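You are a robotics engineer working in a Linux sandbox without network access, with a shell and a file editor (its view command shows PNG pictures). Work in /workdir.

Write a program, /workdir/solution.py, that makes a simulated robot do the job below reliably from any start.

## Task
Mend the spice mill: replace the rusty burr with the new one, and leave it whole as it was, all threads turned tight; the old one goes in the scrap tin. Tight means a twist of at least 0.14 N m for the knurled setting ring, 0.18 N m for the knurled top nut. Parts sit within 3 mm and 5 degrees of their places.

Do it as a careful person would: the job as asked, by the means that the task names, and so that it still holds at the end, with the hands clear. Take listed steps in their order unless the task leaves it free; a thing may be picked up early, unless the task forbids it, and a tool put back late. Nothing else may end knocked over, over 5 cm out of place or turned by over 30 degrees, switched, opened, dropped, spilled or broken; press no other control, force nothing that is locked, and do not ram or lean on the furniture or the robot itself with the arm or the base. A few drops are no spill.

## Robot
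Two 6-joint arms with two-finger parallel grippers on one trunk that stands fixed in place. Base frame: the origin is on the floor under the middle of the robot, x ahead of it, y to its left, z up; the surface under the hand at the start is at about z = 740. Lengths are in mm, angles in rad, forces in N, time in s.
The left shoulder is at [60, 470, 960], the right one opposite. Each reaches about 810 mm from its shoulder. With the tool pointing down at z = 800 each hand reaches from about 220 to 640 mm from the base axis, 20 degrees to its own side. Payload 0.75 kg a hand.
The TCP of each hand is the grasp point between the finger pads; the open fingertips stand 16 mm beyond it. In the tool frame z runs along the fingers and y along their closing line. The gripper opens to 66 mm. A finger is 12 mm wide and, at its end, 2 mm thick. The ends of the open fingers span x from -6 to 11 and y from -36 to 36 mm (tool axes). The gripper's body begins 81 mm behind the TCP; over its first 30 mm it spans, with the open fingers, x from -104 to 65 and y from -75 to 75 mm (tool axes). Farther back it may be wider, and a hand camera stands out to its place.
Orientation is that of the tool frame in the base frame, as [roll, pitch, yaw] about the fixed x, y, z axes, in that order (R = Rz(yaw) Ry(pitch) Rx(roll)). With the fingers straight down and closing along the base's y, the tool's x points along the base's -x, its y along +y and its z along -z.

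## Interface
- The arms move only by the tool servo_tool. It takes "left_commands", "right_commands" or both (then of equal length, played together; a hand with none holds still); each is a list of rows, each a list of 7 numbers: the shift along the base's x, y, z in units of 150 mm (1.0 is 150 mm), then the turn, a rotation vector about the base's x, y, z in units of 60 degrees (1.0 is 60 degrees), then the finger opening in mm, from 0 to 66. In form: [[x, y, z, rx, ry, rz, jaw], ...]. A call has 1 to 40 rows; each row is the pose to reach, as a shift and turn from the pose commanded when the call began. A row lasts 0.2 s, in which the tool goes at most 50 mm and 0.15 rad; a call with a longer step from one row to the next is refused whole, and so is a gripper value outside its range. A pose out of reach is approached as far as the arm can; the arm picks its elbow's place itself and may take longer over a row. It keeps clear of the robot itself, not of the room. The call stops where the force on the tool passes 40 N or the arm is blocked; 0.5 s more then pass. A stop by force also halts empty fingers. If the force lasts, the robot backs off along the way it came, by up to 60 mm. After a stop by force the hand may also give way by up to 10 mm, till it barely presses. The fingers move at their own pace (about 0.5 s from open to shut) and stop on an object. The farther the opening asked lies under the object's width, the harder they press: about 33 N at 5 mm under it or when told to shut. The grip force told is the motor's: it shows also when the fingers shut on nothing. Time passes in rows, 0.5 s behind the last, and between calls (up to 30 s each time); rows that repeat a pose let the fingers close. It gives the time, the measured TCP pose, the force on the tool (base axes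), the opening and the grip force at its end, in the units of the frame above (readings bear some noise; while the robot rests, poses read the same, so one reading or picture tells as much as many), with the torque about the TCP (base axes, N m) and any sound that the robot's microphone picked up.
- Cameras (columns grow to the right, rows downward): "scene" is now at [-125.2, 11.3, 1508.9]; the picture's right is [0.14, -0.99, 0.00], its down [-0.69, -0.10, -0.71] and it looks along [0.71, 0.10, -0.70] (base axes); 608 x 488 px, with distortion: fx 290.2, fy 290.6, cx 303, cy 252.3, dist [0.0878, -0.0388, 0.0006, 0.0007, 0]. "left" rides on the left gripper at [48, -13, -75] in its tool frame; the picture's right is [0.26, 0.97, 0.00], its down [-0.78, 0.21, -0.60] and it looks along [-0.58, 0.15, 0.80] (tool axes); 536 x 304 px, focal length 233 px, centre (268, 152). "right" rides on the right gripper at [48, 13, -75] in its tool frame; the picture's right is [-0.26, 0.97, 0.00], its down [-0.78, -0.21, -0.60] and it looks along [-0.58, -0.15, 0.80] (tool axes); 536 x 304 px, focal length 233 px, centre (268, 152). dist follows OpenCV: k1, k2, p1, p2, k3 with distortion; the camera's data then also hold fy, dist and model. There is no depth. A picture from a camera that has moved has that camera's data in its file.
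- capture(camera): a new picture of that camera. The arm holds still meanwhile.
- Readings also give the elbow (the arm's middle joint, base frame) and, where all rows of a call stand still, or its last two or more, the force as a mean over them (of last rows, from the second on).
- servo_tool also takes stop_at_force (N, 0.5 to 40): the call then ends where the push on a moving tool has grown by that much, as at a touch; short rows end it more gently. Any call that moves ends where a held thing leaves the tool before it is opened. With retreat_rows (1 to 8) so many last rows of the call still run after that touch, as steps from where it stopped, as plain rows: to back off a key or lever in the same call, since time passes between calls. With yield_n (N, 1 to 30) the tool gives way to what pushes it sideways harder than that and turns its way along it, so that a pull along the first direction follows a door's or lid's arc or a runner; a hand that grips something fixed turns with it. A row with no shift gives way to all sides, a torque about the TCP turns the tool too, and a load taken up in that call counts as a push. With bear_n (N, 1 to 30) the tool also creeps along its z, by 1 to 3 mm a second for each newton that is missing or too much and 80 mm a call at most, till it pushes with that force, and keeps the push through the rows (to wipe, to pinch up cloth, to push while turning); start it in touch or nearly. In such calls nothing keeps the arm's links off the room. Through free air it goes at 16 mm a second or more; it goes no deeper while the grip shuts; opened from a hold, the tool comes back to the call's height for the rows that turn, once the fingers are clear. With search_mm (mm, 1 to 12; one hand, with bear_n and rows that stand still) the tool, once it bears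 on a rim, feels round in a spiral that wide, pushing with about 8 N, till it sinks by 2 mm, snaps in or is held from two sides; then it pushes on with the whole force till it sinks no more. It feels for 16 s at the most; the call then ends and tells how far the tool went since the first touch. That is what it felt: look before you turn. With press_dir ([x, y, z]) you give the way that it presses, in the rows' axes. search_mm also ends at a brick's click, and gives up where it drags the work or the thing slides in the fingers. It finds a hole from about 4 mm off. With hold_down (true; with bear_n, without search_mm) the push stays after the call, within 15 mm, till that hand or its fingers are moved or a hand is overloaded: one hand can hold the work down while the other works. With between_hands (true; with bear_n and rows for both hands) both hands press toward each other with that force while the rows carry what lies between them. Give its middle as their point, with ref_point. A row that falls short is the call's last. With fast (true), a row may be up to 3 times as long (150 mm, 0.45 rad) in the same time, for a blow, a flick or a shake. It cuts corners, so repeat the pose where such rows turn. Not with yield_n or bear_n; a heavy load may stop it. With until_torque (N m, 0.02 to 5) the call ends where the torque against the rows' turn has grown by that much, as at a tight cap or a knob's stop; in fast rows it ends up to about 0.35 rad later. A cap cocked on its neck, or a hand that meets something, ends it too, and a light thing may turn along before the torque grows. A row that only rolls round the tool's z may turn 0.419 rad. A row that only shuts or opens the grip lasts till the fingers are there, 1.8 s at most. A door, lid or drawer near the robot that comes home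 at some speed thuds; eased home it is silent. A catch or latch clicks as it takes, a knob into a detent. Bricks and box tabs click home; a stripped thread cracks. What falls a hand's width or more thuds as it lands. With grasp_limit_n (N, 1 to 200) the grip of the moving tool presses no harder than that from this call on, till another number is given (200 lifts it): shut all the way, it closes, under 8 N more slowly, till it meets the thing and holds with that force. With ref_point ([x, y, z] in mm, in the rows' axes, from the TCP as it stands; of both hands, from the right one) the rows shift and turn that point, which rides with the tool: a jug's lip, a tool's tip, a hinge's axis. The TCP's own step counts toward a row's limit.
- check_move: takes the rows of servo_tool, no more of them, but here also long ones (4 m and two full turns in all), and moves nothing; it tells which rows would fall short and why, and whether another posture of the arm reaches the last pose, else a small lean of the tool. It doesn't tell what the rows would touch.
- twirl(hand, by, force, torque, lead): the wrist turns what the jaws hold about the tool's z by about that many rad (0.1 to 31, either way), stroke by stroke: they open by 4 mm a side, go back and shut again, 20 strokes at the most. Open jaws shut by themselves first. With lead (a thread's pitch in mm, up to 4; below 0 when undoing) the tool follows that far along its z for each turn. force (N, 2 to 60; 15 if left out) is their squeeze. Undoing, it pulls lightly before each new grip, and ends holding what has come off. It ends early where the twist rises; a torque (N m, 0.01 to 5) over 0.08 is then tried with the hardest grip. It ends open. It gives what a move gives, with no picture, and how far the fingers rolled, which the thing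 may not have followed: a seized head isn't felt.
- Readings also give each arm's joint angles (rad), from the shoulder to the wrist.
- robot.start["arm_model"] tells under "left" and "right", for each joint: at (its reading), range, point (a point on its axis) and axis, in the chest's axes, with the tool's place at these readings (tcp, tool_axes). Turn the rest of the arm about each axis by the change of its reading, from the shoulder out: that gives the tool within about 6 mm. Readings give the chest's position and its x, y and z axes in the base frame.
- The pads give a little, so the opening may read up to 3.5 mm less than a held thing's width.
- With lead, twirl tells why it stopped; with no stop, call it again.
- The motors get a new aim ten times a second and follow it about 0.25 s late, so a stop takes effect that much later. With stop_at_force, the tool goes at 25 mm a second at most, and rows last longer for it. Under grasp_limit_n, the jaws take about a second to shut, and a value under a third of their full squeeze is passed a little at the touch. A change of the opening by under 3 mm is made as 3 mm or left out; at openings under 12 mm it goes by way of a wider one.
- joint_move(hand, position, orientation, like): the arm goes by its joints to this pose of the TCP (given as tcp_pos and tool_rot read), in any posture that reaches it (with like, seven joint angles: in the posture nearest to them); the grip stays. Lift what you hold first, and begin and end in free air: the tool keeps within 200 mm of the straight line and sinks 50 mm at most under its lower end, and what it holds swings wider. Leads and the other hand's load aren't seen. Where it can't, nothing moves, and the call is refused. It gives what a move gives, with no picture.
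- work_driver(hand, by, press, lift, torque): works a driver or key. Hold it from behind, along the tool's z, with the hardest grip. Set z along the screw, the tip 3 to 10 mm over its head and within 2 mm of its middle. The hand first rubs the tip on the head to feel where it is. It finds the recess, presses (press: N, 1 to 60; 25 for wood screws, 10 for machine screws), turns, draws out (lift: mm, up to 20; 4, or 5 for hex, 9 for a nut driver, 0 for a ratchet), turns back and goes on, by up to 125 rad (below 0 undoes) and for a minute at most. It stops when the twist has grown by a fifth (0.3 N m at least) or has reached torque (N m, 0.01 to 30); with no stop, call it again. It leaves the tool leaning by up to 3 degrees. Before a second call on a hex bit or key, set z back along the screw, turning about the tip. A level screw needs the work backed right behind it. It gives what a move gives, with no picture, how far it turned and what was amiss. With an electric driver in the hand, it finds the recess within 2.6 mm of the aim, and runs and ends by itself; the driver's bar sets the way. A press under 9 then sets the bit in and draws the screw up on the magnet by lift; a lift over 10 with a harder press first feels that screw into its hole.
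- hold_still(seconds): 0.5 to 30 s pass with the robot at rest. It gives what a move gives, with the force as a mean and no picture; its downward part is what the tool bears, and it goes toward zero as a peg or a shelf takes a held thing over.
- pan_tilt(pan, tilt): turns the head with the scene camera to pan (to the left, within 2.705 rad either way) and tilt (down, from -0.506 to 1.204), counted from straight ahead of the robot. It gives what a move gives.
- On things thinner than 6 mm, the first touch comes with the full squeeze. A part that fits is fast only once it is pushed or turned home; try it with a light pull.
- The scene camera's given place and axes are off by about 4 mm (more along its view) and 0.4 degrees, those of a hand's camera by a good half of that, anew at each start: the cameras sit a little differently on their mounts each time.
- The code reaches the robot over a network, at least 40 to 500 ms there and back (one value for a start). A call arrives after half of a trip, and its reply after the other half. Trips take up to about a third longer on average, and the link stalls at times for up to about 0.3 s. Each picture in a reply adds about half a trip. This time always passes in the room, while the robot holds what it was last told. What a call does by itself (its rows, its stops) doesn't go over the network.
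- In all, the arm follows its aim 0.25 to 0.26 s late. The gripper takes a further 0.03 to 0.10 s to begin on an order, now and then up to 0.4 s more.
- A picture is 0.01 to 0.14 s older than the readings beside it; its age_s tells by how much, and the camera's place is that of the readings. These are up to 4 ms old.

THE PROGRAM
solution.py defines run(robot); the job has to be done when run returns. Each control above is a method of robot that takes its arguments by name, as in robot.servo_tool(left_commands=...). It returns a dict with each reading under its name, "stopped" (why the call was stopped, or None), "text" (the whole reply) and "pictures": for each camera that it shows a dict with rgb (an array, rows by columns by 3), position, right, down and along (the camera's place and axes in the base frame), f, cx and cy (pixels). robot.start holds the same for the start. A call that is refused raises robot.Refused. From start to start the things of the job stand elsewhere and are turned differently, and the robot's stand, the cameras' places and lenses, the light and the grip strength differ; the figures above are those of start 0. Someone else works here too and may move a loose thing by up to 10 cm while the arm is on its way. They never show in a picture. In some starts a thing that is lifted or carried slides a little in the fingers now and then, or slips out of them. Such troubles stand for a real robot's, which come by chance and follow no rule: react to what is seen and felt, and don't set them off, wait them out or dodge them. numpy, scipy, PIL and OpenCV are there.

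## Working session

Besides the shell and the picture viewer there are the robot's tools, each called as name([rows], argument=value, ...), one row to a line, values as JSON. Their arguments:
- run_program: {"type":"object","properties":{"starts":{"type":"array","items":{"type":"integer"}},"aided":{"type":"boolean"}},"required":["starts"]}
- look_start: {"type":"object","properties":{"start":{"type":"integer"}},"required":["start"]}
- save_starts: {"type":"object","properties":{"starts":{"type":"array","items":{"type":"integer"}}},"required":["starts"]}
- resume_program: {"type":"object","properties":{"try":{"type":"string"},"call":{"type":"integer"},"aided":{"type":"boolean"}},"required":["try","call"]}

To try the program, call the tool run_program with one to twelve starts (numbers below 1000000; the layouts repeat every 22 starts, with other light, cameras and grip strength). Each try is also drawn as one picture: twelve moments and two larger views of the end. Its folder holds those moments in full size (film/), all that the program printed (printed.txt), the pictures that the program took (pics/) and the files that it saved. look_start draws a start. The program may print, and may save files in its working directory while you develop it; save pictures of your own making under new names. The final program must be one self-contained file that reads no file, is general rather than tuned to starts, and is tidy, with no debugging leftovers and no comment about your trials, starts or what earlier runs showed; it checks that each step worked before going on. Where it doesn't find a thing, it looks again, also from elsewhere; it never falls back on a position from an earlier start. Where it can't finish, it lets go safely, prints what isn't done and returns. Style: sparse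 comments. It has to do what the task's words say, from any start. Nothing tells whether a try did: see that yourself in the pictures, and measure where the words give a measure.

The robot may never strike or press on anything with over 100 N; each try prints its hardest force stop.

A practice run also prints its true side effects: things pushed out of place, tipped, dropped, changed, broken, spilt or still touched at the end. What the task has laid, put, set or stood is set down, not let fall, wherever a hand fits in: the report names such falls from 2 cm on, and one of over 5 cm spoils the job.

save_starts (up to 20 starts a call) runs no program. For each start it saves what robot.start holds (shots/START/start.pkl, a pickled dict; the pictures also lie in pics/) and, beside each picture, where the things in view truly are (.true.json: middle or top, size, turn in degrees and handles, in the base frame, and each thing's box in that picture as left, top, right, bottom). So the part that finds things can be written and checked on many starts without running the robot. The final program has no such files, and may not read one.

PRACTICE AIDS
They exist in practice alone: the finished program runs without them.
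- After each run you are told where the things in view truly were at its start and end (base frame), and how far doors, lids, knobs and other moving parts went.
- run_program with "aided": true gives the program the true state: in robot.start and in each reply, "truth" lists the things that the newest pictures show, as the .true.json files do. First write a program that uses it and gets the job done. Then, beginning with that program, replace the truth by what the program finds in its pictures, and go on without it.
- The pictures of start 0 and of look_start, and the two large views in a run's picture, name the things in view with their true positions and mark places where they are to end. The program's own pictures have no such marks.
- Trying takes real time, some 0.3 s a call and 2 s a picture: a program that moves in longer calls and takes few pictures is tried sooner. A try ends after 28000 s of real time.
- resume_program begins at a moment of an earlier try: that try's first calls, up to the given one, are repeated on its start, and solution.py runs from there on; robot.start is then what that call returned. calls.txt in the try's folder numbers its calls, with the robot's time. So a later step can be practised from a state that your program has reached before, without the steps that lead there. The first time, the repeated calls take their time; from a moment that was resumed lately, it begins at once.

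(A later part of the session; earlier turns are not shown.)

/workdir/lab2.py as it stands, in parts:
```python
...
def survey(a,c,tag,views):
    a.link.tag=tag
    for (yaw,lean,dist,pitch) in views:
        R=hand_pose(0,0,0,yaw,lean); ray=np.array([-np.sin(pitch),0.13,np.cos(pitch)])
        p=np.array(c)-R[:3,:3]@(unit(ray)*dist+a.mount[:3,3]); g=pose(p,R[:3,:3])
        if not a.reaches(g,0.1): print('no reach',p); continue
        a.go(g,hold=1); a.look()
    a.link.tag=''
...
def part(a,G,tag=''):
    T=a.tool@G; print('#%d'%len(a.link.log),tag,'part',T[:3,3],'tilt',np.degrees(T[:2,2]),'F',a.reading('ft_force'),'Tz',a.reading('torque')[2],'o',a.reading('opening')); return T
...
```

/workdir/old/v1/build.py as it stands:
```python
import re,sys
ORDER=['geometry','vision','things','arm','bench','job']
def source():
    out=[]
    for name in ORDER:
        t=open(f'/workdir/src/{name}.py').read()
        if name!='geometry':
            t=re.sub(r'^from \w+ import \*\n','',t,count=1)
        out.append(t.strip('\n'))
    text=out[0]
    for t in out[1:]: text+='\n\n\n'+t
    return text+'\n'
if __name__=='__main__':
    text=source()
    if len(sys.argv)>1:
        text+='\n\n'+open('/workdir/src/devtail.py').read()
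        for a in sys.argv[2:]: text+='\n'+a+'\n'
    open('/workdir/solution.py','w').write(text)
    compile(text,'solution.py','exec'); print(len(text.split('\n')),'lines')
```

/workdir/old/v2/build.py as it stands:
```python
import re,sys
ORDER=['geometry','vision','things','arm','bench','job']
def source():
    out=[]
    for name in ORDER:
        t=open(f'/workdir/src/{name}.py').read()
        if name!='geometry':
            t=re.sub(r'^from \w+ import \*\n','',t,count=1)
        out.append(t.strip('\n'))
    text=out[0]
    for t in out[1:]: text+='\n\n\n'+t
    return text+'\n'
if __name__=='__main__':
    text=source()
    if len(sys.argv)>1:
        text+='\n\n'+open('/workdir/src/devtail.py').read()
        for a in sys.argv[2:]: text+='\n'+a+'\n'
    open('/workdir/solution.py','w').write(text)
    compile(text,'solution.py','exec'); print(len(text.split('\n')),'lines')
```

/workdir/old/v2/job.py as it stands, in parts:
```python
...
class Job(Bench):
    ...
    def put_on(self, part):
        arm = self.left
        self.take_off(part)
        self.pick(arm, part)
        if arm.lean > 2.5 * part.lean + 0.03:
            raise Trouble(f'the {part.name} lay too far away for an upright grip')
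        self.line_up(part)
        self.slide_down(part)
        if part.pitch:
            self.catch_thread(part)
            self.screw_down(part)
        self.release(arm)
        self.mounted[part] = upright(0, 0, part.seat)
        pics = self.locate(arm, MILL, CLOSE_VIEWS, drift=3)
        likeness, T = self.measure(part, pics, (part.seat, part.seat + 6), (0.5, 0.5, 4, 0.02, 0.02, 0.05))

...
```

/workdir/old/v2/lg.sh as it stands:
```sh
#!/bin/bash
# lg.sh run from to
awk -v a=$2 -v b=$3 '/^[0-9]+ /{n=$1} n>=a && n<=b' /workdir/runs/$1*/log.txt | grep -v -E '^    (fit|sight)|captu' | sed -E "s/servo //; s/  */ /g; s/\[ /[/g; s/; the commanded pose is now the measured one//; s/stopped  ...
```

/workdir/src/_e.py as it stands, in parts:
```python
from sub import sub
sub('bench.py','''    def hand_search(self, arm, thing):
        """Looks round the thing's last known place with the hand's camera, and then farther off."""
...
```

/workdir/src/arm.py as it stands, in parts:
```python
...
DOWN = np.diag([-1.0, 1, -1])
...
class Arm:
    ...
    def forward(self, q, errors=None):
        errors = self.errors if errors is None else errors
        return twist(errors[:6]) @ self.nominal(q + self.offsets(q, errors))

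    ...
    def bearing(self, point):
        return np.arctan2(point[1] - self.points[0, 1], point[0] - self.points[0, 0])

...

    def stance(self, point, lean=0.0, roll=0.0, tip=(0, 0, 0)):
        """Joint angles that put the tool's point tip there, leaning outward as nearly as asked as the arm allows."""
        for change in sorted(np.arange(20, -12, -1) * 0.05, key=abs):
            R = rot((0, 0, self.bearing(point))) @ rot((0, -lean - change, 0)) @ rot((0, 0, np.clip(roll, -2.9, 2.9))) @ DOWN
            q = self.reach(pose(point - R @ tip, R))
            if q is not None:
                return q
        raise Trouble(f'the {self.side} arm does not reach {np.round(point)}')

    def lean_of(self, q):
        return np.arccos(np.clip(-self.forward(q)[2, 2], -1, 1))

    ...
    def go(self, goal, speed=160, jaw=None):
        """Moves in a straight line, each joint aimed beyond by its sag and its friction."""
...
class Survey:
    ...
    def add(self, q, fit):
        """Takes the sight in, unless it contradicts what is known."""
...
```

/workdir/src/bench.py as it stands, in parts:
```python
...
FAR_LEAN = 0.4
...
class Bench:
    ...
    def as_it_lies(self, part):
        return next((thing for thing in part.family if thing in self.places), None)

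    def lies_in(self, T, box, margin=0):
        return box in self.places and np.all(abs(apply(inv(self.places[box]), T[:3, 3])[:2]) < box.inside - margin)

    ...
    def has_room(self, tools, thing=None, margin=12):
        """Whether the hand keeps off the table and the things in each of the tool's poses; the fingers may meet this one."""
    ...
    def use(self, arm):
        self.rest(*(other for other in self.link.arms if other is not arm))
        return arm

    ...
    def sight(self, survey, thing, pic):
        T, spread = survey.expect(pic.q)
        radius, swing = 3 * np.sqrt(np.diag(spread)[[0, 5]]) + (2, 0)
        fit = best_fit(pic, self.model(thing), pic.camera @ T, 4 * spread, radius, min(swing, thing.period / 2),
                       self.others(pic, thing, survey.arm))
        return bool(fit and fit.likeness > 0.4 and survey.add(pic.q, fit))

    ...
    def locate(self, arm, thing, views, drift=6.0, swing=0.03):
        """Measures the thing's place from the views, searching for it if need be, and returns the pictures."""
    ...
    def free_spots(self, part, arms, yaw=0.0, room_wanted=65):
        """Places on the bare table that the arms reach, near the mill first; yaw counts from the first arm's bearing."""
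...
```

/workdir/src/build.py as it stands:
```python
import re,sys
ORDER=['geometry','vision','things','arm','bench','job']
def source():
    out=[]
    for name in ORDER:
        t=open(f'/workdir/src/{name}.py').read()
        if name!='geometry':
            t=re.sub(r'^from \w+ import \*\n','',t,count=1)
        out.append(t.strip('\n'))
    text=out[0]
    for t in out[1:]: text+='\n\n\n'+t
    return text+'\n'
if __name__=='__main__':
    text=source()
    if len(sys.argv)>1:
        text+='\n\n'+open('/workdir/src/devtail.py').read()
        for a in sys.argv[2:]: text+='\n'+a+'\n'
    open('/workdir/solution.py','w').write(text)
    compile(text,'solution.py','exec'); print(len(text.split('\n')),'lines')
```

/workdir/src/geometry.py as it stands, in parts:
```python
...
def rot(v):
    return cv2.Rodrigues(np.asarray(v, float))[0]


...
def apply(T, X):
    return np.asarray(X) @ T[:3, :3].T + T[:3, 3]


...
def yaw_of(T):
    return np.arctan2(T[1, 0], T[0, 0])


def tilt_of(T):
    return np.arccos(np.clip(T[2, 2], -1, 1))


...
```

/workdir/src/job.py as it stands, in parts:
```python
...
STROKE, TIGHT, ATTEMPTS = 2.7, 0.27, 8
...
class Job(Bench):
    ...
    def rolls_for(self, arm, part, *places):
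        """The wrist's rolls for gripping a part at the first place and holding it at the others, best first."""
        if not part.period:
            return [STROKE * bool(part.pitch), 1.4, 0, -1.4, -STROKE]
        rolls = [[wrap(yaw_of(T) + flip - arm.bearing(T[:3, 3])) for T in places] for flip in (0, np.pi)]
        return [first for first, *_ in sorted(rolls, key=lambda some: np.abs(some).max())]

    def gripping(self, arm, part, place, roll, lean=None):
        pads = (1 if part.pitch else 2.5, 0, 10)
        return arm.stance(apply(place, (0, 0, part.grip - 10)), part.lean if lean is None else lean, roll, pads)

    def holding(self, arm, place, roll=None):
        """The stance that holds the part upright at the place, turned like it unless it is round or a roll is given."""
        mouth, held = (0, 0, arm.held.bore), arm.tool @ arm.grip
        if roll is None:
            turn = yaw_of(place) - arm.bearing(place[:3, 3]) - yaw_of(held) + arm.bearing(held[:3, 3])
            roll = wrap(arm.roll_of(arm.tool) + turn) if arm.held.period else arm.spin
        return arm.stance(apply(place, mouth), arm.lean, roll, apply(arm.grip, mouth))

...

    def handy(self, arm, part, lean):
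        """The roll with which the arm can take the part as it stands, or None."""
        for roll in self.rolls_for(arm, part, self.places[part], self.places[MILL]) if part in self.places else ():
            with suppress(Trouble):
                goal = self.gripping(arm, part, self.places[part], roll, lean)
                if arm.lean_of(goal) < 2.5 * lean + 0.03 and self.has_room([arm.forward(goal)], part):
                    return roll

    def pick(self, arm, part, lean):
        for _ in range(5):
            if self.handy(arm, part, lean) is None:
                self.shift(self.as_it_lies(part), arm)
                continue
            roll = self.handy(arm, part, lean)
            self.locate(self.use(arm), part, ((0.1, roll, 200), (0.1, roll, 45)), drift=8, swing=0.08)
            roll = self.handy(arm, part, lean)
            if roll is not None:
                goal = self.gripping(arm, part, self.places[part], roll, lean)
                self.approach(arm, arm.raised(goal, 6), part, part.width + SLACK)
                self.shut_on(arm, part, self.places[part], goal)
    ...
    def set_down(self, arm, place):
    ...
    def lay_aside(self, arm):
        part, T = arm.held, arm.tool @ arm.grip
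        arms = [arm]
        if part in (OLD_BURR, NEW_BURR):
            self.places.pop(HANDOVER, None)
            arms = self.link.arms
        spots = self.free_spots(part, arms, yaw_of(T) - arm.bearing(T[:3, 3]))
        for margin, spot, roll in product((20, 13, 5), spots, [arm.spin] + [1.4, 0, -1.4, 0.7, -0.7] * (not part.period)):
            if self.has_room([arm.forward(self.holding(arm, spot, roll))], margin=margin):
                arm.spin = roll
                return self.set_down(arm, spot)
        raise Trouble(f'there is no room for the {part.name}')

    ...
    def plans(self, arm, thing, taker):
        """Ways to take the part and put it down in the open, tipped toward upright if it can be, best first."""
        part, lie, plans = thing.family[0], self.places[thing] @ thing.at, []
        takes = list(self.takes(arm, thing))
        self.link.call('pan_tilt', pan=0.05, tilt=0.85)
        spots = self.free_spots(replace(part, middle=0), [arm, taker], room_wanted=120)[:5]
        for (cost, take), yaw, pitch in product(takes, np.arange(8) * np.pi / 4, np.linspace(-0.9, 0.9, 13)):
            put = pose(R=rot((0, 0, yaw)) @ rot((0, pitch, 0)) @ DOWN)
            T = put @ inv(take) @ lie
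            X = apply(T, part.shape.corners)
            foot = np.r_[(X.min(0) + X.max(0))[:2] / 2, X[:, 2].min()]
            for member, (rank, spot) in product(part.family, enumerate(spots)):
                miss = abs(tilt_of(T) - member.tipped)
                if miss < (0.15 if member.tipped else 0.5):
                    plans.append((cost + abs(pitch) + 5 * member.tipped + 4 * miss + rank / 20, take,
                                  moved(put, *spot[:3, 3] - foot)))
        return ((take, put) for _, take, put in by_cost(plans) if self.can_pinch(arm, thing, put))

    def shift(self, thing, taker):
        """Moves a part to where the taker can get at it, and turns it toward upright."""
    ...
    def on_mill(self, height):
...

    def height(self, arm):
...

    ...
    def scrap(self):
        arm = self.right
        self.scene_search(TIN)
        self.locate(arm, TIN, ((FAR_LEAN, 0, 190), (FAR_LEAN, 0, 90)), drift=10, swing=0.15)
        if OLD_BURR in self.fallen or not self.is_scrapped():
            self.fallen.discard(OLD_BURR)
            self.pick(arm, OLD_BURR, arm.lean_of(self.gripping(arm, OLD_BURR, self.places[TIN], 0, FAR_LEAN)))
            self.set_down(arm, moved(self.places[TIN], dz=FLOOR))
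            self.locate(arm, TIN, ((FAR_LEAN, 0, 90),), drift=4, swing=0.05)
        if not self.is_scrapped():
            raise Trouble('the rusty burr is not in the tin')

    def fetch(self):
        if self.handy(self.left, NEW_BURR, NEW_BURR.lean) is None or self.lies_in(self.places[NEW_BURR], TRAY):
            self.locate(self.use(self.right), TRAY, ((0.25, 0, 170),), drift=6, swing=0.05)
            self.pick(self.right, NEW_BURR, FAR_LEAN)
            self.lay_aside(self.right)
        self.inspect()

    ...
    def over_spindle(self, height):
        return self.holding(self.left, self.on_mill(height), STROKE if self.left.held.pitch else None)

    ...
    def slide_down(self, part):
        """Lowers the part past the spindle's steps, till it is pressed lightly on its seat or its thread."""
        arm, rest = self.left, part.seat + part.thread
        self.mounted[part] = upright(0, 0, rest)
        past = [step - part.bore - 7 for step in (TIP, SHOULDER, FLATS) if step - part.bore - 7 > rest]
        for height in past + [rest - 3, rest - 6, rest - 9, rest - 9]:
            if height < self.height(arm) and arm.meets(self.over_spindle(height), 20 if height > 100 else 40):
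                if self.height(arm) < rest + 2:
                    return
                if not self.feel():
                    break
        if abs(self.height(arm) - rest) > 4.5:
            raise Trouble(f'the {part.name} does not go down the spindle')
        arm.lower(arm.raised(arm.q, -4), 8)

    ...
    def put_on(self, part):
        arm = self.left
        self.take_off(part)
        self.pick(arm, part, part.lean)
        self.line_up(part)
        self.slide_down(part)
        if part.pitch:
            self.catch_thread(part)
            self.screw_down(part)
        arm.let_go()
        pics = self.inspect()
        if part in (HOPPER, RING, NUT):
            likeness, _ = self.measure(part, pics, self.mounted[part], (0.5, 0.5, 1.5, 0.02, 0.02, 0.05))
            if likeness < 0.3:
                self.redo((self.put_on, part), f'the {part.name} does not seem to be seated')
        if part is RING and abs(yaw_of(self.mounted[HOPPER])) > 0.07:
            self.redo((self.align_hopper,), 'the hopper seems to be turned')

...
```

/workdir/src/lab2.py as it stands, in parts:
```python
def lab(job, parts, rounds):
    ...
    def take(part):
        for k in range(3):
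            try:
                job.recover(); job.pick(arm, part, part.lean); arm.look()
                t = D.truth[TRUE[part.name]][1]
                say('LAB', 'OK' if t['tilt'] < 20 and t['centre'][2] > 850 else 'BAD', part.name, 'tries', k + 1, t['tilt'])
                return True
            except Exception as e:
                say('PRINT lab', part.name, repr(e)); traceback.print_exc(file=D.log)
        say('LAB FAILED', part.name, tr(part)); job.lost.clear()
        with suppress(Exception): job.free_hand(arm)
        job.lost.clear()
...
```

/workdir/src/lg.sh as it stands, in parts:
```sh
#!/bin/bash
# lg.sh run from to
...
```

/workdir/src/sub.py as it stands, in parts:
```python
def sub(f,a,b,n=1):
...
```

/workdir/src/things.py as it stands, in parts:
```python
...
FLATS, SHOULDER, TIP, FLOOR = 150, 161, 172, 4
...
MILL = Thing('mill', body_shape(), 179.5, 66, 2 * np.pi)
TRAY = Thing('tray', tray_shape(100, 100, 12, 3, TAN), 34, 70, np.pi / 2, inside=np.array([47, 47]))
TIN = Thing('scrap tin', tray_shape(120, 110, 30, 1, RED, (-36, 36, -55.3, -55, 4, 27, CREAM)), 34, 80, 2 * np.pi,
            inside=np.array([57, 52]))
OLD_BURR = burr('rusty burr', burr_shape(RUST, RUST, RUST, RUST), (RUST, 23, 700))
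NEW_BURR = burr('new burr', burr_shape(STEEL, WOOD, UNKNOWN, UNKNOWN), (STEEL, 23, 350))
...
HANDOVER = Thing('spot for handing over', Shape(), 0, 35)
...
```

View /workdir/tmp/m.png

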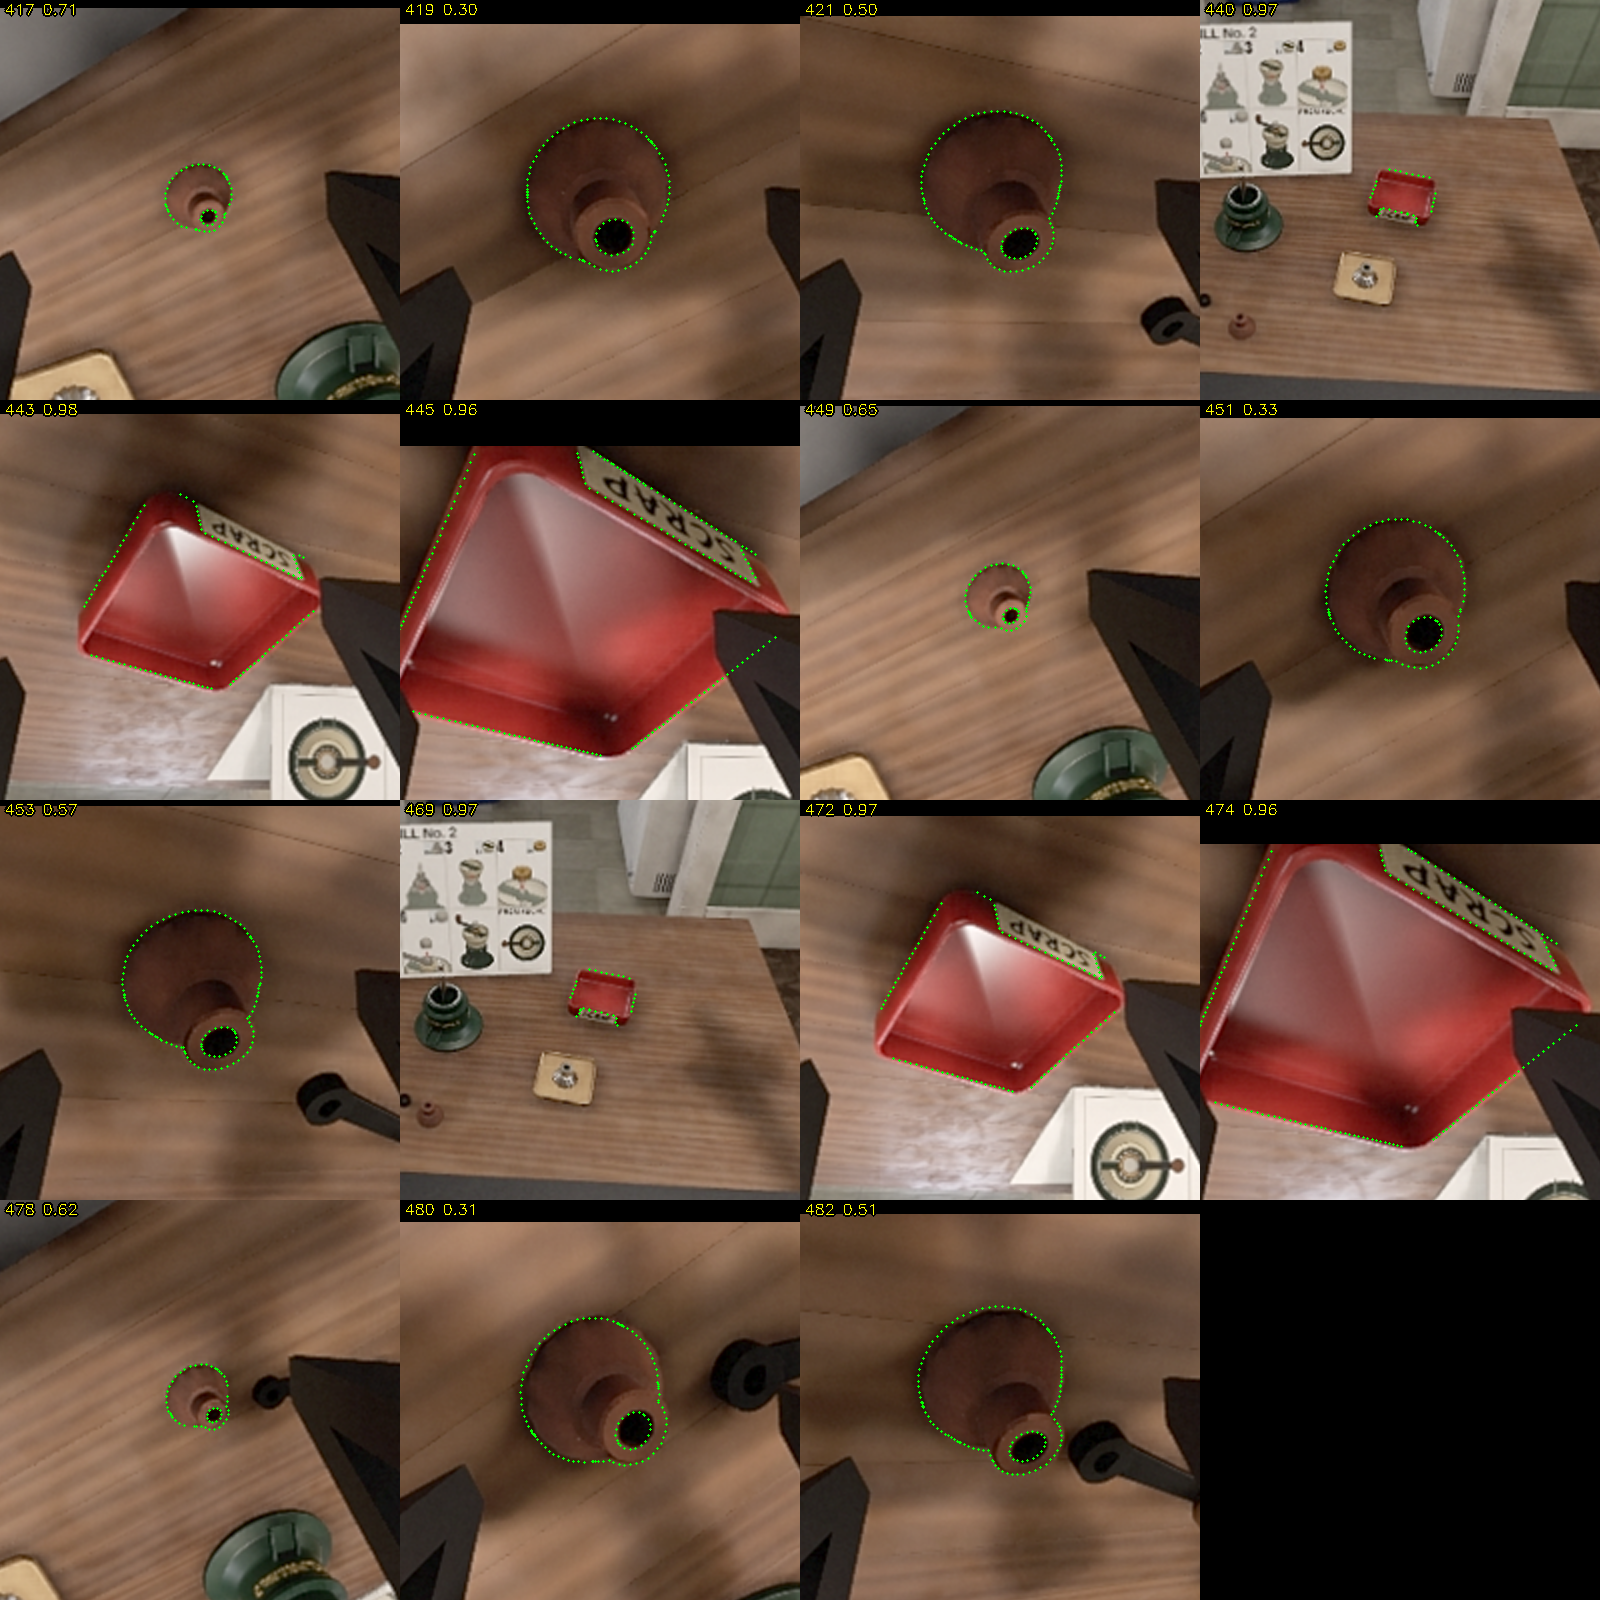

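```bash
cd /workdir/src; mkdir -p ../old/v5; cp geometry.py vision.py things.py arm.py bench.py job.py devtail.py ../old/v5/
cat > _p.py <<'EOF'
from sub import sub
sub('bench.py', """        return bool(fit and fit.likeness > 0.4 and survey.add(pic.q, fit))""",
"""        least = 0.25 if survey.sights and thing.width else 0.4  # from close by, a part lies in the hand's shadow
        return bool(fit and fit.likeness > least and survey.add(pic.q, fit))""")
sub('job.py', """            return [STROKE * bool(part.pitch), 1.4, 0, -1.4, -STROKE]""",
"""            return [STROKE * bool(part.pitch), 0, 0.5, -0.5, 1.4, -1.4, STROKE, -STROKE]""")
sub('job.py', """    def gripping(self, arm, part, place, roll, lean=None):
        pads = (1 if part.pitch else 2.5, 0, 10)
        return arm.stance(apply(place, (0, 0, part.grip - 10)), part.lean if lean is None else lean, roll, pads)
""", """    def lean_for(self, arm, part):
        \"\"\"The hand leans when it takes a part as it will where the part is to go.\"\"\"
        if arm is self.left:
            return part.lean
        return arm.lean_of(arm.stance(self.places[TIN][:3, 3] + (0, 0, 40), FAR_LEAN)) if part is OLD_BURR else FAR_LEAN

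    def gripping(self, arm, part, place, roll):
        pads = (1 if part.pitch else 2.5, 0, 10)
        return arm.stance(apply(place, (0, 0, part.grip - 10)), self.lean_for(arm, part), roll, pads)
""")
sub('job.py', """    def handy(self, arm, part, lean):
        \"\"\"The roll with which the arm can take the part as it stands, or None.\"\"\"
        for roll in self.rolls_for(arm, part, self.places[part], self.places[MILL]) if part in self.places else ():
            with suppress(Trouble):
                goal = self.gripping(arm, part, self.places[part], roll, lean)
                if arm.lean_of(goal) < 2.5 * lean + 0.03 and self.has_room([arm.forward(goal)], part):
                    return roll

    def pick(self, arm, part, lean):
        for _ in range(5):
            if self.handy(arm, part, lean) is None:
                self.shift(self.as_it_lies(part), arm)
                continue
            roll = self.handy(arm, part, lean)
            self.locate(self.use(arm), part, ((0.1, roll, 200), (0.1, roll, 45)), drift=8, swing=0.08)
            roll = self.handy(arm, part, lean)
            if roll is not None:
                goal = self.gripping(arm, part, self.places[part], roll, lean)
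""", """    def handy(self, arm, part, place):
        \"\"\"The roll with which the arm can take the part if it stands there, with both fingers at one height, or None.\"\"\"
        for roll in () if place is None else self.rolls_for(arm, part, place, self.places[MILL]):
            with suppress(Trouble):
                tool = arm.forward(self.gripping(arm, part, place, roll))
                level = abs(tool[2, 1]) < 0.24 and np.arccos(-tool[2, 2]) < 2.5 * self.lean_for(arm, part) + 0.03
                if level and self.has_room([tool], part):
                    return roll

    def handy_first(self, spots, arm, part):
        return sorted(spots, key=lambda spot: self.handy(arm, part, spot) is None)

    def pick(self, arm, part):
        for _ in range(5):
            if (roll := self.handy(arm, part, self.places.get(part))) is None:
                self.shift(self.as_it_lies(part), arm)
                continue
            self.locate(self.use(arm), part, ((0.1, roll, 200), (0.1, roll, 45)), drift=8, swing=0.08)
            if (roll := self.handy(arm, part, self.places[part])) is not None:
                goal = self.gripping(arm, part, self.places[part], roll)
""")
sub('job.py', """        arms = [arm]
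        if part in (OLD_BURR, NEW_BURR):
            self.places.pop(HANDOVER, None)
            arms = self.link.arms
        spots = self.free_spots(part, arms, yaw_of(T) - arm.bearing(T[:3, 3]))
""", """        if part in (OLD_BURR, NEW_BURR):
            self.places.pop(HANDOVER, None)
            spots = self.handy_first(self.free_spots(part, self.link.arms), self.right if part is OLD_BURR else self.left, part)
        else:
            spots = self.free_spots(part, [arm], yaw_of(T) - arm.bearing(T[:3, 3]))
""")
sub('job.py', """        spots = self.free_spots(replace(part, middle=0), [arm, taker], room_wanted=120)[:5]
""", """        spots = self.handy_first(self.free_spots(replace(part, middle=0), [arm, taker], room_wanted=120), taker, part)[:5]
""")
sub('job.py', """            self.pick(arm, OLD_BURR, arm.lean_of(self.gripping(arm, OLD_BURR, self.places[TIN], 0, FAR_LEAN)))""", """            self.pick(arm, OLD_BURR)""")
sub('job.py', """        if self.handy(self.left, NEW_BURR, NEW_BURR.lean) is None or self.lies_in(self.places[NEW_BURR], TRAY):""",
"""        place = self.places.get(NEW_BURR)
        if self.handy(self.left, NEW_BURR, place) is None or self.lies_in(place, TRAY):""")
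sub('job.py', "self.pick(self.right, NEW_BURR, FAR_LEAN)", "self.pick(self.right, NEW_BURR)")
sub('job.py', "self.pick(arm, part, part.lean)", "self.pick(arm, part)")
sub('lab2.py', "job.pick(arm, part, part.lean)", "job.pick(arm, part)")
EOF
python _p.py; grep -n "FAR_LEAN" *.py | grep -v "^_"; cat sub.py
```

```text
bench.py:3:FAR_LEAN = 0.4
bench.py:320:            farthest = 545 + 290 * (FAR_LEAN if arm is self.right else part.lean)
job.py:75:        return arm.lean_of(arm.stance(self.places[TIN][:3, 3] + (0, 0, 40), FAR_LEAN)) if part is OLD_BURR else FAR_LEAN
job.py:317:        self.locate(arm, TIN, ((FAR_LEAN, 0, 190), (FAR_LEAN, 0, 90)), drift=10, swing=0.15)
job.py:322:            self.locate(arm, TIN, ((FAR_LEAN, 0, 90),), drift=4, swing=0.05)
def sub(f,a,b,n=1):
    f='/workdir/src/'+f
    t=open(f).read(); assert t.count(a)>=1,(f,a)
    assert n==0 or t.count(a)==1,('ambiguous',f,a)
    open(f,'w').write(t.replace(a,b))
```

```bash
cd /workdir; cat > src/p041.py <<'EOF'
_work=Job.work
def work(self): self.fallen,self.tried=set(),[]; _work(self)
Job.work=work
EOF
ls runs/041_start49/*.pkl runs/041_start51/*.pkl | grep fail; python src/build.py dev "RESUME='/workdir/runs/041_start49/snap_0556_fail14.pkl'" "$(cat src/p041.py)"
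```

```text
runs/041_start49/snap_0532_fail14.pkl
runs/041_start49/snap_0556_fail14.pkl
runs/041_start49/snap_0569_fail14.pkl
runs/041_start49/snap_0571_fail14.pkl
runs/041_start49/snap_0573_fail14.pkl
runs/041_start49/snap_0575_fail14.pkl
runs/041_start49/snap_0577_fail14.pkl
runs/041_start49/snap_0579_fail14.pkl
runs/041_start51/snap_0343_fail08.pkl
runs/041_start51/snap_0391_fail09.pkl
runs/041_start51/snap_0413_fail09.pkl
runs/041_start51/snap_0429_fail09.pkl
runs/041_start51/snap_0457_fail09.pkl
runs/041_start51/snap_0674_fail14.pkl
1906 lines
```

resume_program(try="041_start49", call=556, aided=true)

```text
start 49: the program ran to its end; ended at 1494 s after 243 calls; force stops 0; side effects: none; picture: runs/044_start49/film.png
truly, at the start (base frame, mm): spice mill body middle [412.0, 86.0, 826.0], turned -54.0 degrees; new burr middle [447.0, -111.0, 761.0], turned -107.0 degrees; mill hopper middle [413.0, 86.0, 850.0], turned -54.0 degrees; mill crank middle [389.0, 118.0, 907.0], turned -54.0 degrees; knurled setting ring middle [413.0, 86.0, 884.0], turned -54.0 degrees; knurled top nut middle [413.0, 86.0, 910.0], turned -54.0 degrees; rusty burr middle [413.0, 86.0, 827.0], turned -54.0 degrees; scrap tin top [608.0, -106.0, 744.0], turned -90.0 degrees; spare part tray middle [447.0, -111.0, 746.0], turned -107.0 degrees
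truly, at the end (base frame, mm): spice mill body middle [411.0, 86.0, 826.0], turned -54.0 degrees; new burr middle [412.0, 86.0, 827.0], turned -70.0 degrees; mill hopper middle [411.0, 86.0, 850.0], turned -56.0 degrees; mill crank middle [387.0, 118.0, 907.0], turned -51.0 degrees; knurled setting ring middle [412.0, 86.0, 884.0], turned 92.0 degrees; knurled top nut middle [412.0, 86.0, 910.0], turned -146.0 degrees; rusty burr middle [612.0, -100.0, 761.0], turned -98.0 degrees; scrap tin top [608.0, -106.0, 744.0], turned -90.0 degrees; small yellow t-shirt middle [562.0, 542.0, 774.0], its own corners (two of the hem, then the upper outer ends) [[562.0, 472.0, 742.0], [562.0, 529.0, 741.0], [656.0, 570.0, 741.0], [480.0, 482.0, 745.0]], the middle of its top edge [567.0, 632.0, 741.0], 21% lying open; spare part tray middle [447.0, -111.0, 746.0], turned -107.0 degrees
#568 1017s FOUND search crank* [615.5 320.2 740.0] yaw 84.8 tilt 0.0 TRUE#568 [613.0, 314.0] foot 740.0 yaw -7.0 tilt 90
#572 1043s FOUND shift left crank* take [578. 339. 762.] [-0.04 -0.48 -0.88] side 0.00 put [484. 299. 772.] [ 0.78  0.   -0.62] tilt 0
#600 1102s FOUND search crank [488.5 218.8 740.0] yaw -90.0 tilt 0.0 TRUE#600 [484.0, 253.0] foot 740.0 yaw -90.0 tilt 0
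#799 1494s PRINT The mill is mended.
```

```bash
cd /workdir; python src/build.py dev "RESUME='/workdir/runs/041_start51/snap_0391_fail09.pkl'" "$(cat src/p041.py)"
```

```text
1906 lines
```

resume_program(try="041_start51", call=391, aided=true)

```text
start 51: the program ran to its end; ended at 2054 s after 628 calls; force stops 3, the hardest at 52 N; side effects: none; picture: runs/045_start51/film.png
truly, at the start (base frame, mm): spice mill body middle [392.0, 25.0, 826.0], turned -93.0 degrees; new burr middle [421.0, -158.0, 761.0], turned -101.0 degrees; mill hopper middle [393.0, 25.0, 850.0], turned -93.0 degrees; mill crank middle [395.0, 65.0, 907.0], turned -93.0 degrees; knurled setting ring middle [393.0, 25.0, 884.0], turned -93.0 degrees; knurled top nut middle [393.0, 25.0, 910.0], turned -93.0 degrees; rusty burr middle [393.0, 25.0, 827.0], turned -93.0 degrees; scrap tin top [598.0, -180.0, 744.0], turned -112.0 degrees; spare part tray middle [421.0, -158.0, 746.0], turned -101.0 degrees
truly, at the end (base frame, mm): spice mill body middle [387.0, 24.0, 826.0], turned -97.0 degrees; new burr middle [388.0, 24.0, 827.0], turned -80.0 degrees; mill hopper middle [387.0, 24.0, 850.0], turned -97.0 degrees; mill crank middle [395.0, 63.0, 907.0], turned -100.0 degrees; knurled setting ring middle [388.0, 23.0, 884.0], turned 50.0 degrees; knurled top nut middle [388.0, 23.0, 910.0], turned 130.0 degrees; rusty burr middle [599.0, -180.0, 761.0], turned -117.0 degrees; scrap tin top [599.0, -180.0, 744.0], turned -112.0 degrees; small yellow t-shirt middle [562.0, 491.0, 774.0], its own corners (two of the hem, then the upper outer ends) [[562.0, 422.0, 742.0], [562.0, 479.0, 741.0], [656.0, 520.0, 741.0], [480.0, 432.0, 745.0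]], the middle of its top edge [567.0, 582.0, 741.0], 21% lying open; spare part tray middle [422.0, -157.0, 746.0], turned -101.0 degrees
#399 820s FOUND search new burr [425.4 -156.1 744.0] yaw -11.2 tilt 0.0 TRUE#399 [420.0, -156.0] foot 744.0 yaw -108.0 tilt 0
#455 930s PRINT Trying to fit the new burr: the left arm was stopped (stopped in row 9 (left hand): the force on the tool passed its limit at 52 N (the readings are from after the stop); the commanded
#511 1026s PRINT Trying to fit the new burr: the left arm was stopped (stopped in row 9 (left hand): the force on the tool passed its limit at 51 N (the readings are from after the stop); the commande
#565 1119s PRINT Trying to fit the new burr: the left arm was stopped (stopped in row 9 (left hand): the force on the tool passed its limit at 51 N (the readings are from after the stop); the commande
#606 1190s PRINT Trying to fit the new burr: the new burr left the fingers.
#617 1211s FOUND search new burr* [303.9 121.9 740.0] yaw 69.8 tilt 0.0 TRUE#617 [302.0, 124.0] foot 721.0 yaw -157.0 tilt 111
#621 1223s FOUND shift left new burr* take [311. 137. 763.] [-0.35 -0.59 -0.73] side -0.12 put [545. 115. 780.] [-0.   -0.68 -0.73] tilt 26
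#654 1294s FOUND search new burr [545.4 105.0 740.0] yaw 0.0 tilt 0.0 TRUE#654 [543.0, 100.0] foot 740.0 yaw -71.0 tilt 0
#754 1505s PRINT Trying to fit the setting ring: the setting ring does not go down the spindle.
#887 1768s PRINT Trying to fit the top nut: the top nut left the fingers.
#900 1791s FOUND search top nut [486.1 348.8 740.0] yaw 0.0 tilt 0.0 TRUE#900 [487.0, 346.0] foot 740.0 yaw -143.0 tilt 0
#1019 2054s PRINT The mill is mended.
```

```bash
cd /workdir/src; ./lg.sh 045_start51 430 460 230; echo; ./lg.sh 045_start51 500 512 200;  echo; ./lg.sh 045_start51 590 607 200; echo; ./lg.sh 045_start51 738 756 220
```

```text
 * #430 886s inspected [396.4 29.7 740.0] yaw -92.6 match 0.94 TRUE#430 [392.0, 25.0] foot 740.0 yaw -93.0 tilt 0 rel 
 * #430 886s == step 10 fit the new burr wall 982
431 889.2 l 6 p [226. -10.8 967. ] j6 0.61 F [-0.8 3.1 -0.6] Tz 0.04 o 65.9
433 892.1 l 6 p [293.3 -70.1 820.1] j6 0.53 F [-2. 4.2 0. ] Tz 0.0 o 65.9
 * #434 892s located new burr [301.4 -80.2 740.0] yaw -71.3 TRUE#434 [299.0, -85.0] foot 740.0 yaw -169.0 tilt 0 
435 895.2 l 3 p [301.2 -79.4 815.7] j6 0.52 F [0.3 -1.6 -0.4] Tz 0.0 o 38.9
436 896.9 l 3 p [301.8 -78.9 786.1] j6 0.53 F [0.5 -0.5 1.5] Tz -0.02 o 38.9
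437 898.5 l 3 p [301.5 -79.6 780.2] j6 0.53 F [-2.5 3.7 0.9] Tz 0.0 o 38.9
438 900.0 l 3 p [301.1 -78.4 780.1] j6 0.53 F [-0.4 1.1 -0.9] Tz -0.02 o 38.9
439 901.8 l 3 p [302.1 -79.8 779.8] j6 0.53 F [-1.5 2.5 1.8] Tz 0.0 o 38.9
440 903.4 l 2 p [302. -79.8 779.3] j6 0.53 F [2.5 -2.3 0.8] Tz -0.01 o 20.7
 shut miss [0.61 -0.13 -0.07]
441 906.0 l 8 p [300.7 -77.4 979.3] j6 0.53 F [-3. 4.7 -1.8] Tz -0.01 o 20.4
442 908.2 l 6 p [397.7 35.1 979. ] j6 0.52 F [2.6 -3.4 -0.4] Tz -0.02 o 20.4
 * #443 908s grip new burr shift [0.86 0.6 -0.4 ] turn [1.17 -0.77 -0. ] now [395.1 33.0 940.2] yaw -57.5 tilt 0.9 TRUE#443 [394.0, 29.0] foot 938.0 yaw -154.0 tilt 3
 * #443 908s held sight mill like 0.97 [396.2 29.7 740.0] yaw -92.6
444 911.0 l 3 p [396.5 35. 955.4] j6 0.52 F [0.1 -0.3 0.2] Tz 0.04 o 20.4
445 912.5 l 3 p [397.1 33.5 951.9] j6 0.52 F [1.2 -0.2 -1.5] Tz 0.0 o 20.4
446 914.2 l 3 p [397.3 33. 956.2] j6 0.52 F [2.9 -2.5 -1.3] Tz -0.02 o 20.4
447 915.8 l 3 p [396.1 33.8 952.2] j6 0.53 F [0.6 -1. -0.9] Tz -0.01 o 20.4
448 917.4 l 3 p [395.5 35.3 952. ] j6 0.53 F [0.7 -0.2 -1.2] Tz -0.03 o 20.4
449 918.9 l 3 p [396.7 34.3 954.7] j6 0.53 F [0.3 -1.8 -1.8] Tz -0.01 o 20.4
450 920.5 l 3 p [397.5 33.1 952.6] j6 0.53 F [1.7 -2.9 -0.9] Tz -0.03 o 20.4
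451 922.3 l 4 p [396.3 31.9 943.6] j6 0.52 F [-0.4 0.8 -0.7] Tz 0.02 o 20.4
452 924.2 l 4 p [396. 33.2 931.9] j6 0.52 F [-0.3 -0.7 -0.1] Tz -0.04 o 20.4
453 926.0 l 4 p [395.7 33. 924.7] j6 0.52 F [0.2 0. 5. ] Tz 0.01 o 20.4
454 928.6 l 11 p [398.3 31. 911.6] j6 0.52 F [-1.6 0.9 4.2] Tz 0.01 o 20.4  STOP9: the force on the tool passed its limit at 52 N (the readings are from after the stop)
 * #454 929s > STOP9: the force on the tool passed its limit at 52 N (the readings are from after the stop)
455 929.8 anchor p [398. 31.1 911.6] j6 0.52 F [-1. -0.7 1.1] Tz 0.01 o 20.4 
 * #455 930s PRINT Trying to fit the new burr: the left arm was stopped (STOP9: the force on the tool passed its limit at 52 N (the readings are from after the stop)).
 * #455 930s == step 10 fit the new burr wall 1038
456 931.4 l 3 p [397.4 33. 913.9] j6 0.52 F [2. -2.1 -9.7] Tz 0.05 o 20.0 
457 932.6 l 1 p [397.4 32.7 913.9] j6 0.52 F [3.5 -5.4 -6. ] Tz -0.01 o 20.0 
 * #457 933s loose False
458 934.2 l 2 p [397.5 32.2 913.8] j6 0.52 F [1.7 -1.3 -0.3] Tz 0.0 o 39.2 
459 935.7 l 3 p [396.5 33.5 959.8] j6 0.52 F [0.7 0.6 -1.6] Tz 0.0 o 39.2 
460 936.9 r 1 p [342.1 -401. 1052.8] j6 0.05 F [0.9 0.5 -0.1] Tz -0.02 o 65.9 

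500 1007.5 l 6 p [395.6 31.8 983.1] j6 0.53 F [-3.5 2.9 -1.9] Tz 0.0 o 18.9 
 * #501 1008s grip new burr shift [0. 0. 0.] turn [0. 0. 0.] now [391.7 29.2 941.7] yaw -53.1 tilt 0.4 TRUE#501 [391.0, 26.0] foot 943.0 yaw -90.0 tilt 5
 * #501 1008s held sight mill like 0.95 [395.5 29.4 740.0] yaw -92.8
502 1010.0 l 3 p [397.6 32.4 959.2] j6 0.53 F [-0.9 0.2 0.2] Tz 0.04 o 18.9 
503 1011.8 l 3 p [398.4 33.3 958.9] j6 0.52 F [-0.2 0.6 -2.3] Tz -0.01 o 18.9 
504 1013.3 l 3 p [398.4 33.2 959. ] j6 0.52 F [-0.8 0.9 -2.3] Tz 0.0 o 18.9 
505 1014.9 l 3 p [398.5 33.2 959.2] j6 0.52 F [-1.4 2.6 -2.7] Tz 0.03 o 18.9 
506 1016.5 l 3 p [399.2 32.2 959.9] j6 0.52 F [0.3 0.4 -1.6] Tz 0.0 o 18.9 
507 1018.4 l 5 p [397.3 33.4 945.4] j6 0.53 F [1. 0. -0.7] Tz -0.03 o 18.9 
508 1020.3 l 4 p [397.4 32.6 933.9] j6 0.53 F [0.1 0.6 0. ] Tz 0.0 o 18.9 
509 1022.0 l 4 p [396.7 32.4 924.1] j6 0.53 F [0.2 -0.1 2.6] Tz 0.04 o 18.9 
510 1024.6 l 11 p [397.5 30.8 911.7] j6 0.52 F [-0.7 0.5 2.9] Tz 0.01 o 19.2  STOP9: the force on the tool passed its limit at 51 N (the readings are from after the stop)
 * #510 1025s > STOP9: the force on the tool passed its limit at 51 N (the readings are from after the stop)
511 1025.9 anchor p [397.4 30.9 911.8] j6 0.52 F [0.3 -2.5 -0.9] Tz 0.05 o 19.2 
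 * #511 1026s PRINT Trying to fit the new burr: the left arm was stopped (STOP9: the force on the tool passed its limit at 51 N (the readings are from after the stop)).
 * #511 1026s == step 10 fit the new burr wall 1158
512 1027.5 l 3 p [397. 32.6 913.4] j6 0.52 F [2.7 -2. -10.4] Tz 0.02 o 19.2 

590 1163.9 l 9 p [304.1 149.1 801.3] j6 0.71 F [0.5 0.3 -0.2] Tz 0.01 o 20.4 
 * #591 1164s grip new burr shift [2.04 -0.04 -0.35] turn [-0.19 -0.09 0. ] now [298.2 145.2 762.2] yaw -53.7 tilt 7.4 TRUE#591 [298.0, 144.0] foot 756.0 yaw -10.0 tilt 7
592 1166.9 l 6 p [306.1 146.5 783.2] j6 0.70 F [-5.2 2.6 10.9] Tz -0.02 o 20.4 
593 1168.5 l 2 p [305.1 146.6 783.8] j6 0.69 F [0.5 0.6 -0.5] Tz -0.03 o 39.2 
594 1169.8 l 2 p [306. 144.7 817.5] j6 0.69 F [0. 0.8 -1.3] Tz -0.06 o 39.2 
595 1171.6 l 3 p [285. 150.7 819.6] j6 0.74 F [1.9 -1.6 -1. ] Tz -0.02 o 65.9 
 * #596 1172s located new burr [301.5 143.3 740.0] yaw -54.2 TRUE#596 [300.0, 142.0] foot 740.0 yaw -8.0 tilt 0 
597 1174.9 l 6 p [213.7 194. 968.8] j6 0.67 F [0.2 0.2 -1.6] Tz 0.02 o 65.9 
599 1177.9 l 6 p [290. 150.8 819. ] j6 0.53 F [-1. 1.8 0.9] Tz -0.02 o 65.9 
 * #600 1178s located new burr [301.7 143.9 740.0] yaw -54.2 TRUE#600 [300.0, 142.0] foot 740.0 yaw -8.0 tilt 0 
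601 1181.1 l 3 p [302.4 144.8 814.4] j6 0.52 F [1. -2.4 -1.9] Tz 0.0 o 38.1 
602 1182.6 l 3 p [302.8 144.6 785.8] j6 0.52 F [0.7 0.2 1.5] Tz 0.0 o 38.1 
603 1184.3 l 3 p [302.4 145.3 779.1] j6 0.52 F [-0.6 -0.7 1. ] Tz -0.01 o 38.1 
604 1185.8 l 2 p [302.7 144.6 779.8] j6 0.52 F [-0.5 0.3 -0.5] Tz -0.01 o 18.9 
 shut miss [0.06 -0.16 -0.54]
605 1188.4 l 8 p [302.7 144.4 982.8] j6 0.53 F [-0.8 0.6 -1.5] Tz -0.01 o 0.0 heard: thud  STOP8: the held thing left the tool
 * #605 1188s > heard: thud
 * #605 1188s > STOP8: the held thing left the tool
606 1189.6 anchor p [301.5 145.3 982.7] j6 0.53 F [0.6 -0.7 -0.5] Tz 0.02 o 0.0 
 * #606 1190s PRINT Trying to fit the new burr: the new burr left the fingers.
 * #606 1190s == step 10 fit the new burr wall 1353
607 1191.2 l 2 p [300.2 146.5 982.4] j6 0.53 F [-1.3 0.1 -1.1] Tz 0.02 o 18.9 

 * #738 1460s located setting ring [387.1 324.5 740.0] yaw -114.9 TRUE#738 [387.0, 321.0] foot 740.0 yaw 78.0 tilt 0 
739 1462.7 l 3 p [388.5 323.6 795.3] j6 2.71 F [-1.2 0.1 0.2] Tz 0.03 o 54.0 
740 1464.3 l 3 p [386.9 324.8 766.2] j6 2.72 F [-0.2 -0.4 0.7] Tz -0.03 o 54.0 
741 1465.9 l 3 p [387.4 324.7 759.5] j6 2.72 F [-1. 0.6 0.3] Tz -0.02 o 54.0 
742 1467.3 l 2 p [388. 325. 756.8] j6 2.72 F [0.3 0.4 2.7] Tz -0.05 o 54.0 
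743 1468.7 l 2 p [388. 324.9 756.7] j6 2.72 F [-2. 2.7 12.9] Tz -0.04 o 54.0 
744 1470.8 l 2 p [387.8 324.9 757.3] j6 2.72 F [-1.6 0.9 0.5] Tz -0.03 o 34.8 
 shut miss [-1.34 0.4 1.75]
745 1473.3 l 8 p [387.7 324.6 961.5] j6 2.73 F [0.1 0.8 -2.2] Tz -0.03 o 34.8 
746 1476.6 l 11 p [393.7 28.4 959.4] j6 2.72 F [-3.2 4.3 -1.9] Tz 0.02 o 34.8 
 * #747 1477s grip setting ring shift [1.35 -0.23 0.37] turn [0.04 -0.01 -0. ] now [394.2 27.3 942.4] yaw -144.1 tilt 0.3 TRUE#747 [390.0, 23.0] foot 944.0 yaw 49.0 tilt 0
 * #747 1477s held sight mill like 0.80 [394.5 28.7 740.0] yaw -92.7
748 1479.5 l 4 p [391.3 30. 934.7] j6 2.72 F [3.8 -5.3 -0.9] Tz 0.02 o 34.8 
749 1481.2 l 3 p [392.6 30.2 936.6] j6 2.72 F [-1.2 2.7 -1.8] Tz 0.01 o 34.8 
750 1482.7 l 3 p [393.5 29.3 937.2] j6 2.72 F [0.3 -1.3 -1.5] Tz -0.01 o 34.8 
751 1484.7 l 5 p [393. 29.9 922.2] j6 2.72 F [0.7 -1.7 -0.8] Tz -0.03 o 34.8 
752 1486.5 l 4 p [392.7 30. 916.4] j6 2.72 F [-0.8 -0.1 10.1] Tz 0.04 o 34.8 
 * #752 1486s blocked at 159.5
753 1503.7 l 3 SEARCH p [395.9 26.1 916. ] j6 2.68 F [0.9 -3.8 7.6] Tz 0.02 o 34.0 went: [3.1, -4.2, -0.5] 
754 1504.8 anchor p [395.5 26.5 916.1] j6 2.68 F [-1. 0.3 -1.5] Tz -0.03 o 34.0 
 * #754 1505s feel False height 159.1
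 * #754 1505s PRINT Trying to fit the setting ring: the setting ring does not go down the spindle.
 * #754 1505s == step 13 fit the setting ring wall 1756
755 1506.4 l 3 p [394.6 26.5 921.4] j6 2.68 F [-0.6 1.1 -1.6] Tz -0.02 o 34.0 
 * #755 1506s loose True
756 1508.0 l 3 p [394.1 29.4 940.6] j6 2.72 F [0.9 0. -2.4] Tz -0.06 o 34.0 
```

```bash
cd /workdir/src; cat > _p.py <<'EOF'
from sub import sub
sub('arm.py', '''    def stance(self, point, lean=0.0, roll=0.0, tip=(0, 0, 0)):
        """Joint angles that put the tool's point tip there, leaning outward as nearly as asked as the arm allows."""
        for change in sorted(np.arange(20, -12, -1) * 0.05, key=abs):
            R = rot((0, 0, self.bearing(point))) @ rot((0, -lean - change, 0)) @ rot((0, 0, np.clip(roll, -2.9, 2.9))) @ DOWN
''', '''    def stance(self, point, lean=0.0, roll=0.0, tip=(0, 0, 0), level=False):
        """Joint angles that put the tool's point tip there, leaning outward as nearly as asked as the arm allows.

        If level, the tool leans about its closing line, so that both fingers stay at one height.
        """
        heading, roll = self.bearing(point) + level * roll, np.clip(roll, -2.9, 2.9) * (not level)
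        for change in sorted(np.arange(20, -12, -1) * 0.05, key=abs):
            R = rot((0, 0, heading)) @ rot((0, -lean - change, 0)) @ rot((0, 0, roll)) @ DOWN
''')
sub('job.py', """            return [STROKE * bool(part.pitch), 0, 0.5, -0.5, 1.4, -1.4, STROKE, -STROKE]""",
"""            return [STROKE, 1.4, 0, -1.4, -STROKE] if part.pitch else [0, 0.5, -0.5, 1, -1, 1.4, -1.4]""")
sub('job.py', """self.lean_for(arm, part), roll, pads)""", """self.lean_for(arm, part), roll, pads, part.lean > 0)""")
sub('job.py', """arm.lean, roll, apply(arm.grip, mouth))""", """arm.lean, roll, apply(arm.grip, mouth), arm.held.lean > 0)""")
sub('job.py', """ if it stands there, with both fingers at one height, or None.""", """ if it stands there, or None.""")
sub('job.py', """                tool = arm.forward(self.gripping(arm, part, place, roll))
                level = abs(tool[2, 1]) < 0.24 and np.arccos(-tool[2, 2]) < 2.5 * self.lean_for(arm, part) + 0.03
                if level and self.has_room([tool], part):
""", """                goal = self.gripping(arm, part, place, roll)
                if arm.lean_of(goal) < 2 * self.lean_for(arm, part) + 0.03 and self.has_room([arm.forward(goal)], part):
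""")
sub('job.py', """        for margin, spot, roll in product((20, 13, 5), spots, [arm.spin] + [1.4, 0, -1.4, 0.7, -0.7] * (not part.period)):
            if self.has_room([arm.forward(self.holding(arm, spot, roll))], margin=margin):
                arm.spin = roll
                return self.set_down(arm, spot)
""", """        rolls = [arm.spin] if part.period else [arm.spin] + self.rolls_for(arm, part)
        for margin, spot, roll in product((20, 13, 5), spots, rolls):
            with suppress(Trouble):
                tool = arm.forward(self.holding(arm, spot, roll))
                if tilt_of(tool @ arm.grip) > 0.2 + tilt_of(T) or not self.has_room([tool], margin=margin):
                    continue
            arm.spin = roll
            return self.set_down(arm, spot)
""")
sub('job.py', """        return self.holding(self.left, self.on_mill(height), STROKE if self.left.held.pitch else None)""",
"""        part = self.left.held
        return self.holding(self.left, self.on_mill(height), None if part.period else self.rolls_for(self.left, part)[0])""")
sub('job.py', """        past = [step - part.bore - 7 for step in (TIP, SHOULDER, FLATS) if step - part.bore - 7 > rest]
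""", """        past = [step - part.bore - 7 for step in (TIP, SHOULDER, *range(FLATS, 0, -14)) if step - part.bore - 7 > rest]
""")
EOF
python _p.py; sed -n '/def lay_aside/,/raise Trouble/p' job.py
```

```text
    def lay_aside(self, arm):
        part, T = arm.held, arm.tool @ arm.grip
        if part in (OLD_BURR, NEW_BURR):
            self.places.pop(HANDOVER, None)
            spots = self.handy_first(self.free_spots(part, self.link.arms), self.right if part is OLD_BURR else self.left, part)
        else:
            spots = self.free_spots(part, [arm], yaw_of(T) - arm.bearing(T[:3, 3]))
        rolls = [arm.spin] if part.period else [arm.spin] + self.rolls_for(arm, part)
        for margin, spot, roll in product((20, 13, 5), spots, rolls):
            with suppress(Trouble):
                tool = arm.forward(self.holding(arm, spot, roll))
                if tilt_of(tool @ arm.grip) > 0.2 + tilt_of(T) or not self.has_room([tool], margin=margin):
                    continue
            arm.spin = roll
            return self.set_down(arm, spot)
        raise Trouble(f'there is no room for the {part.name}')
```

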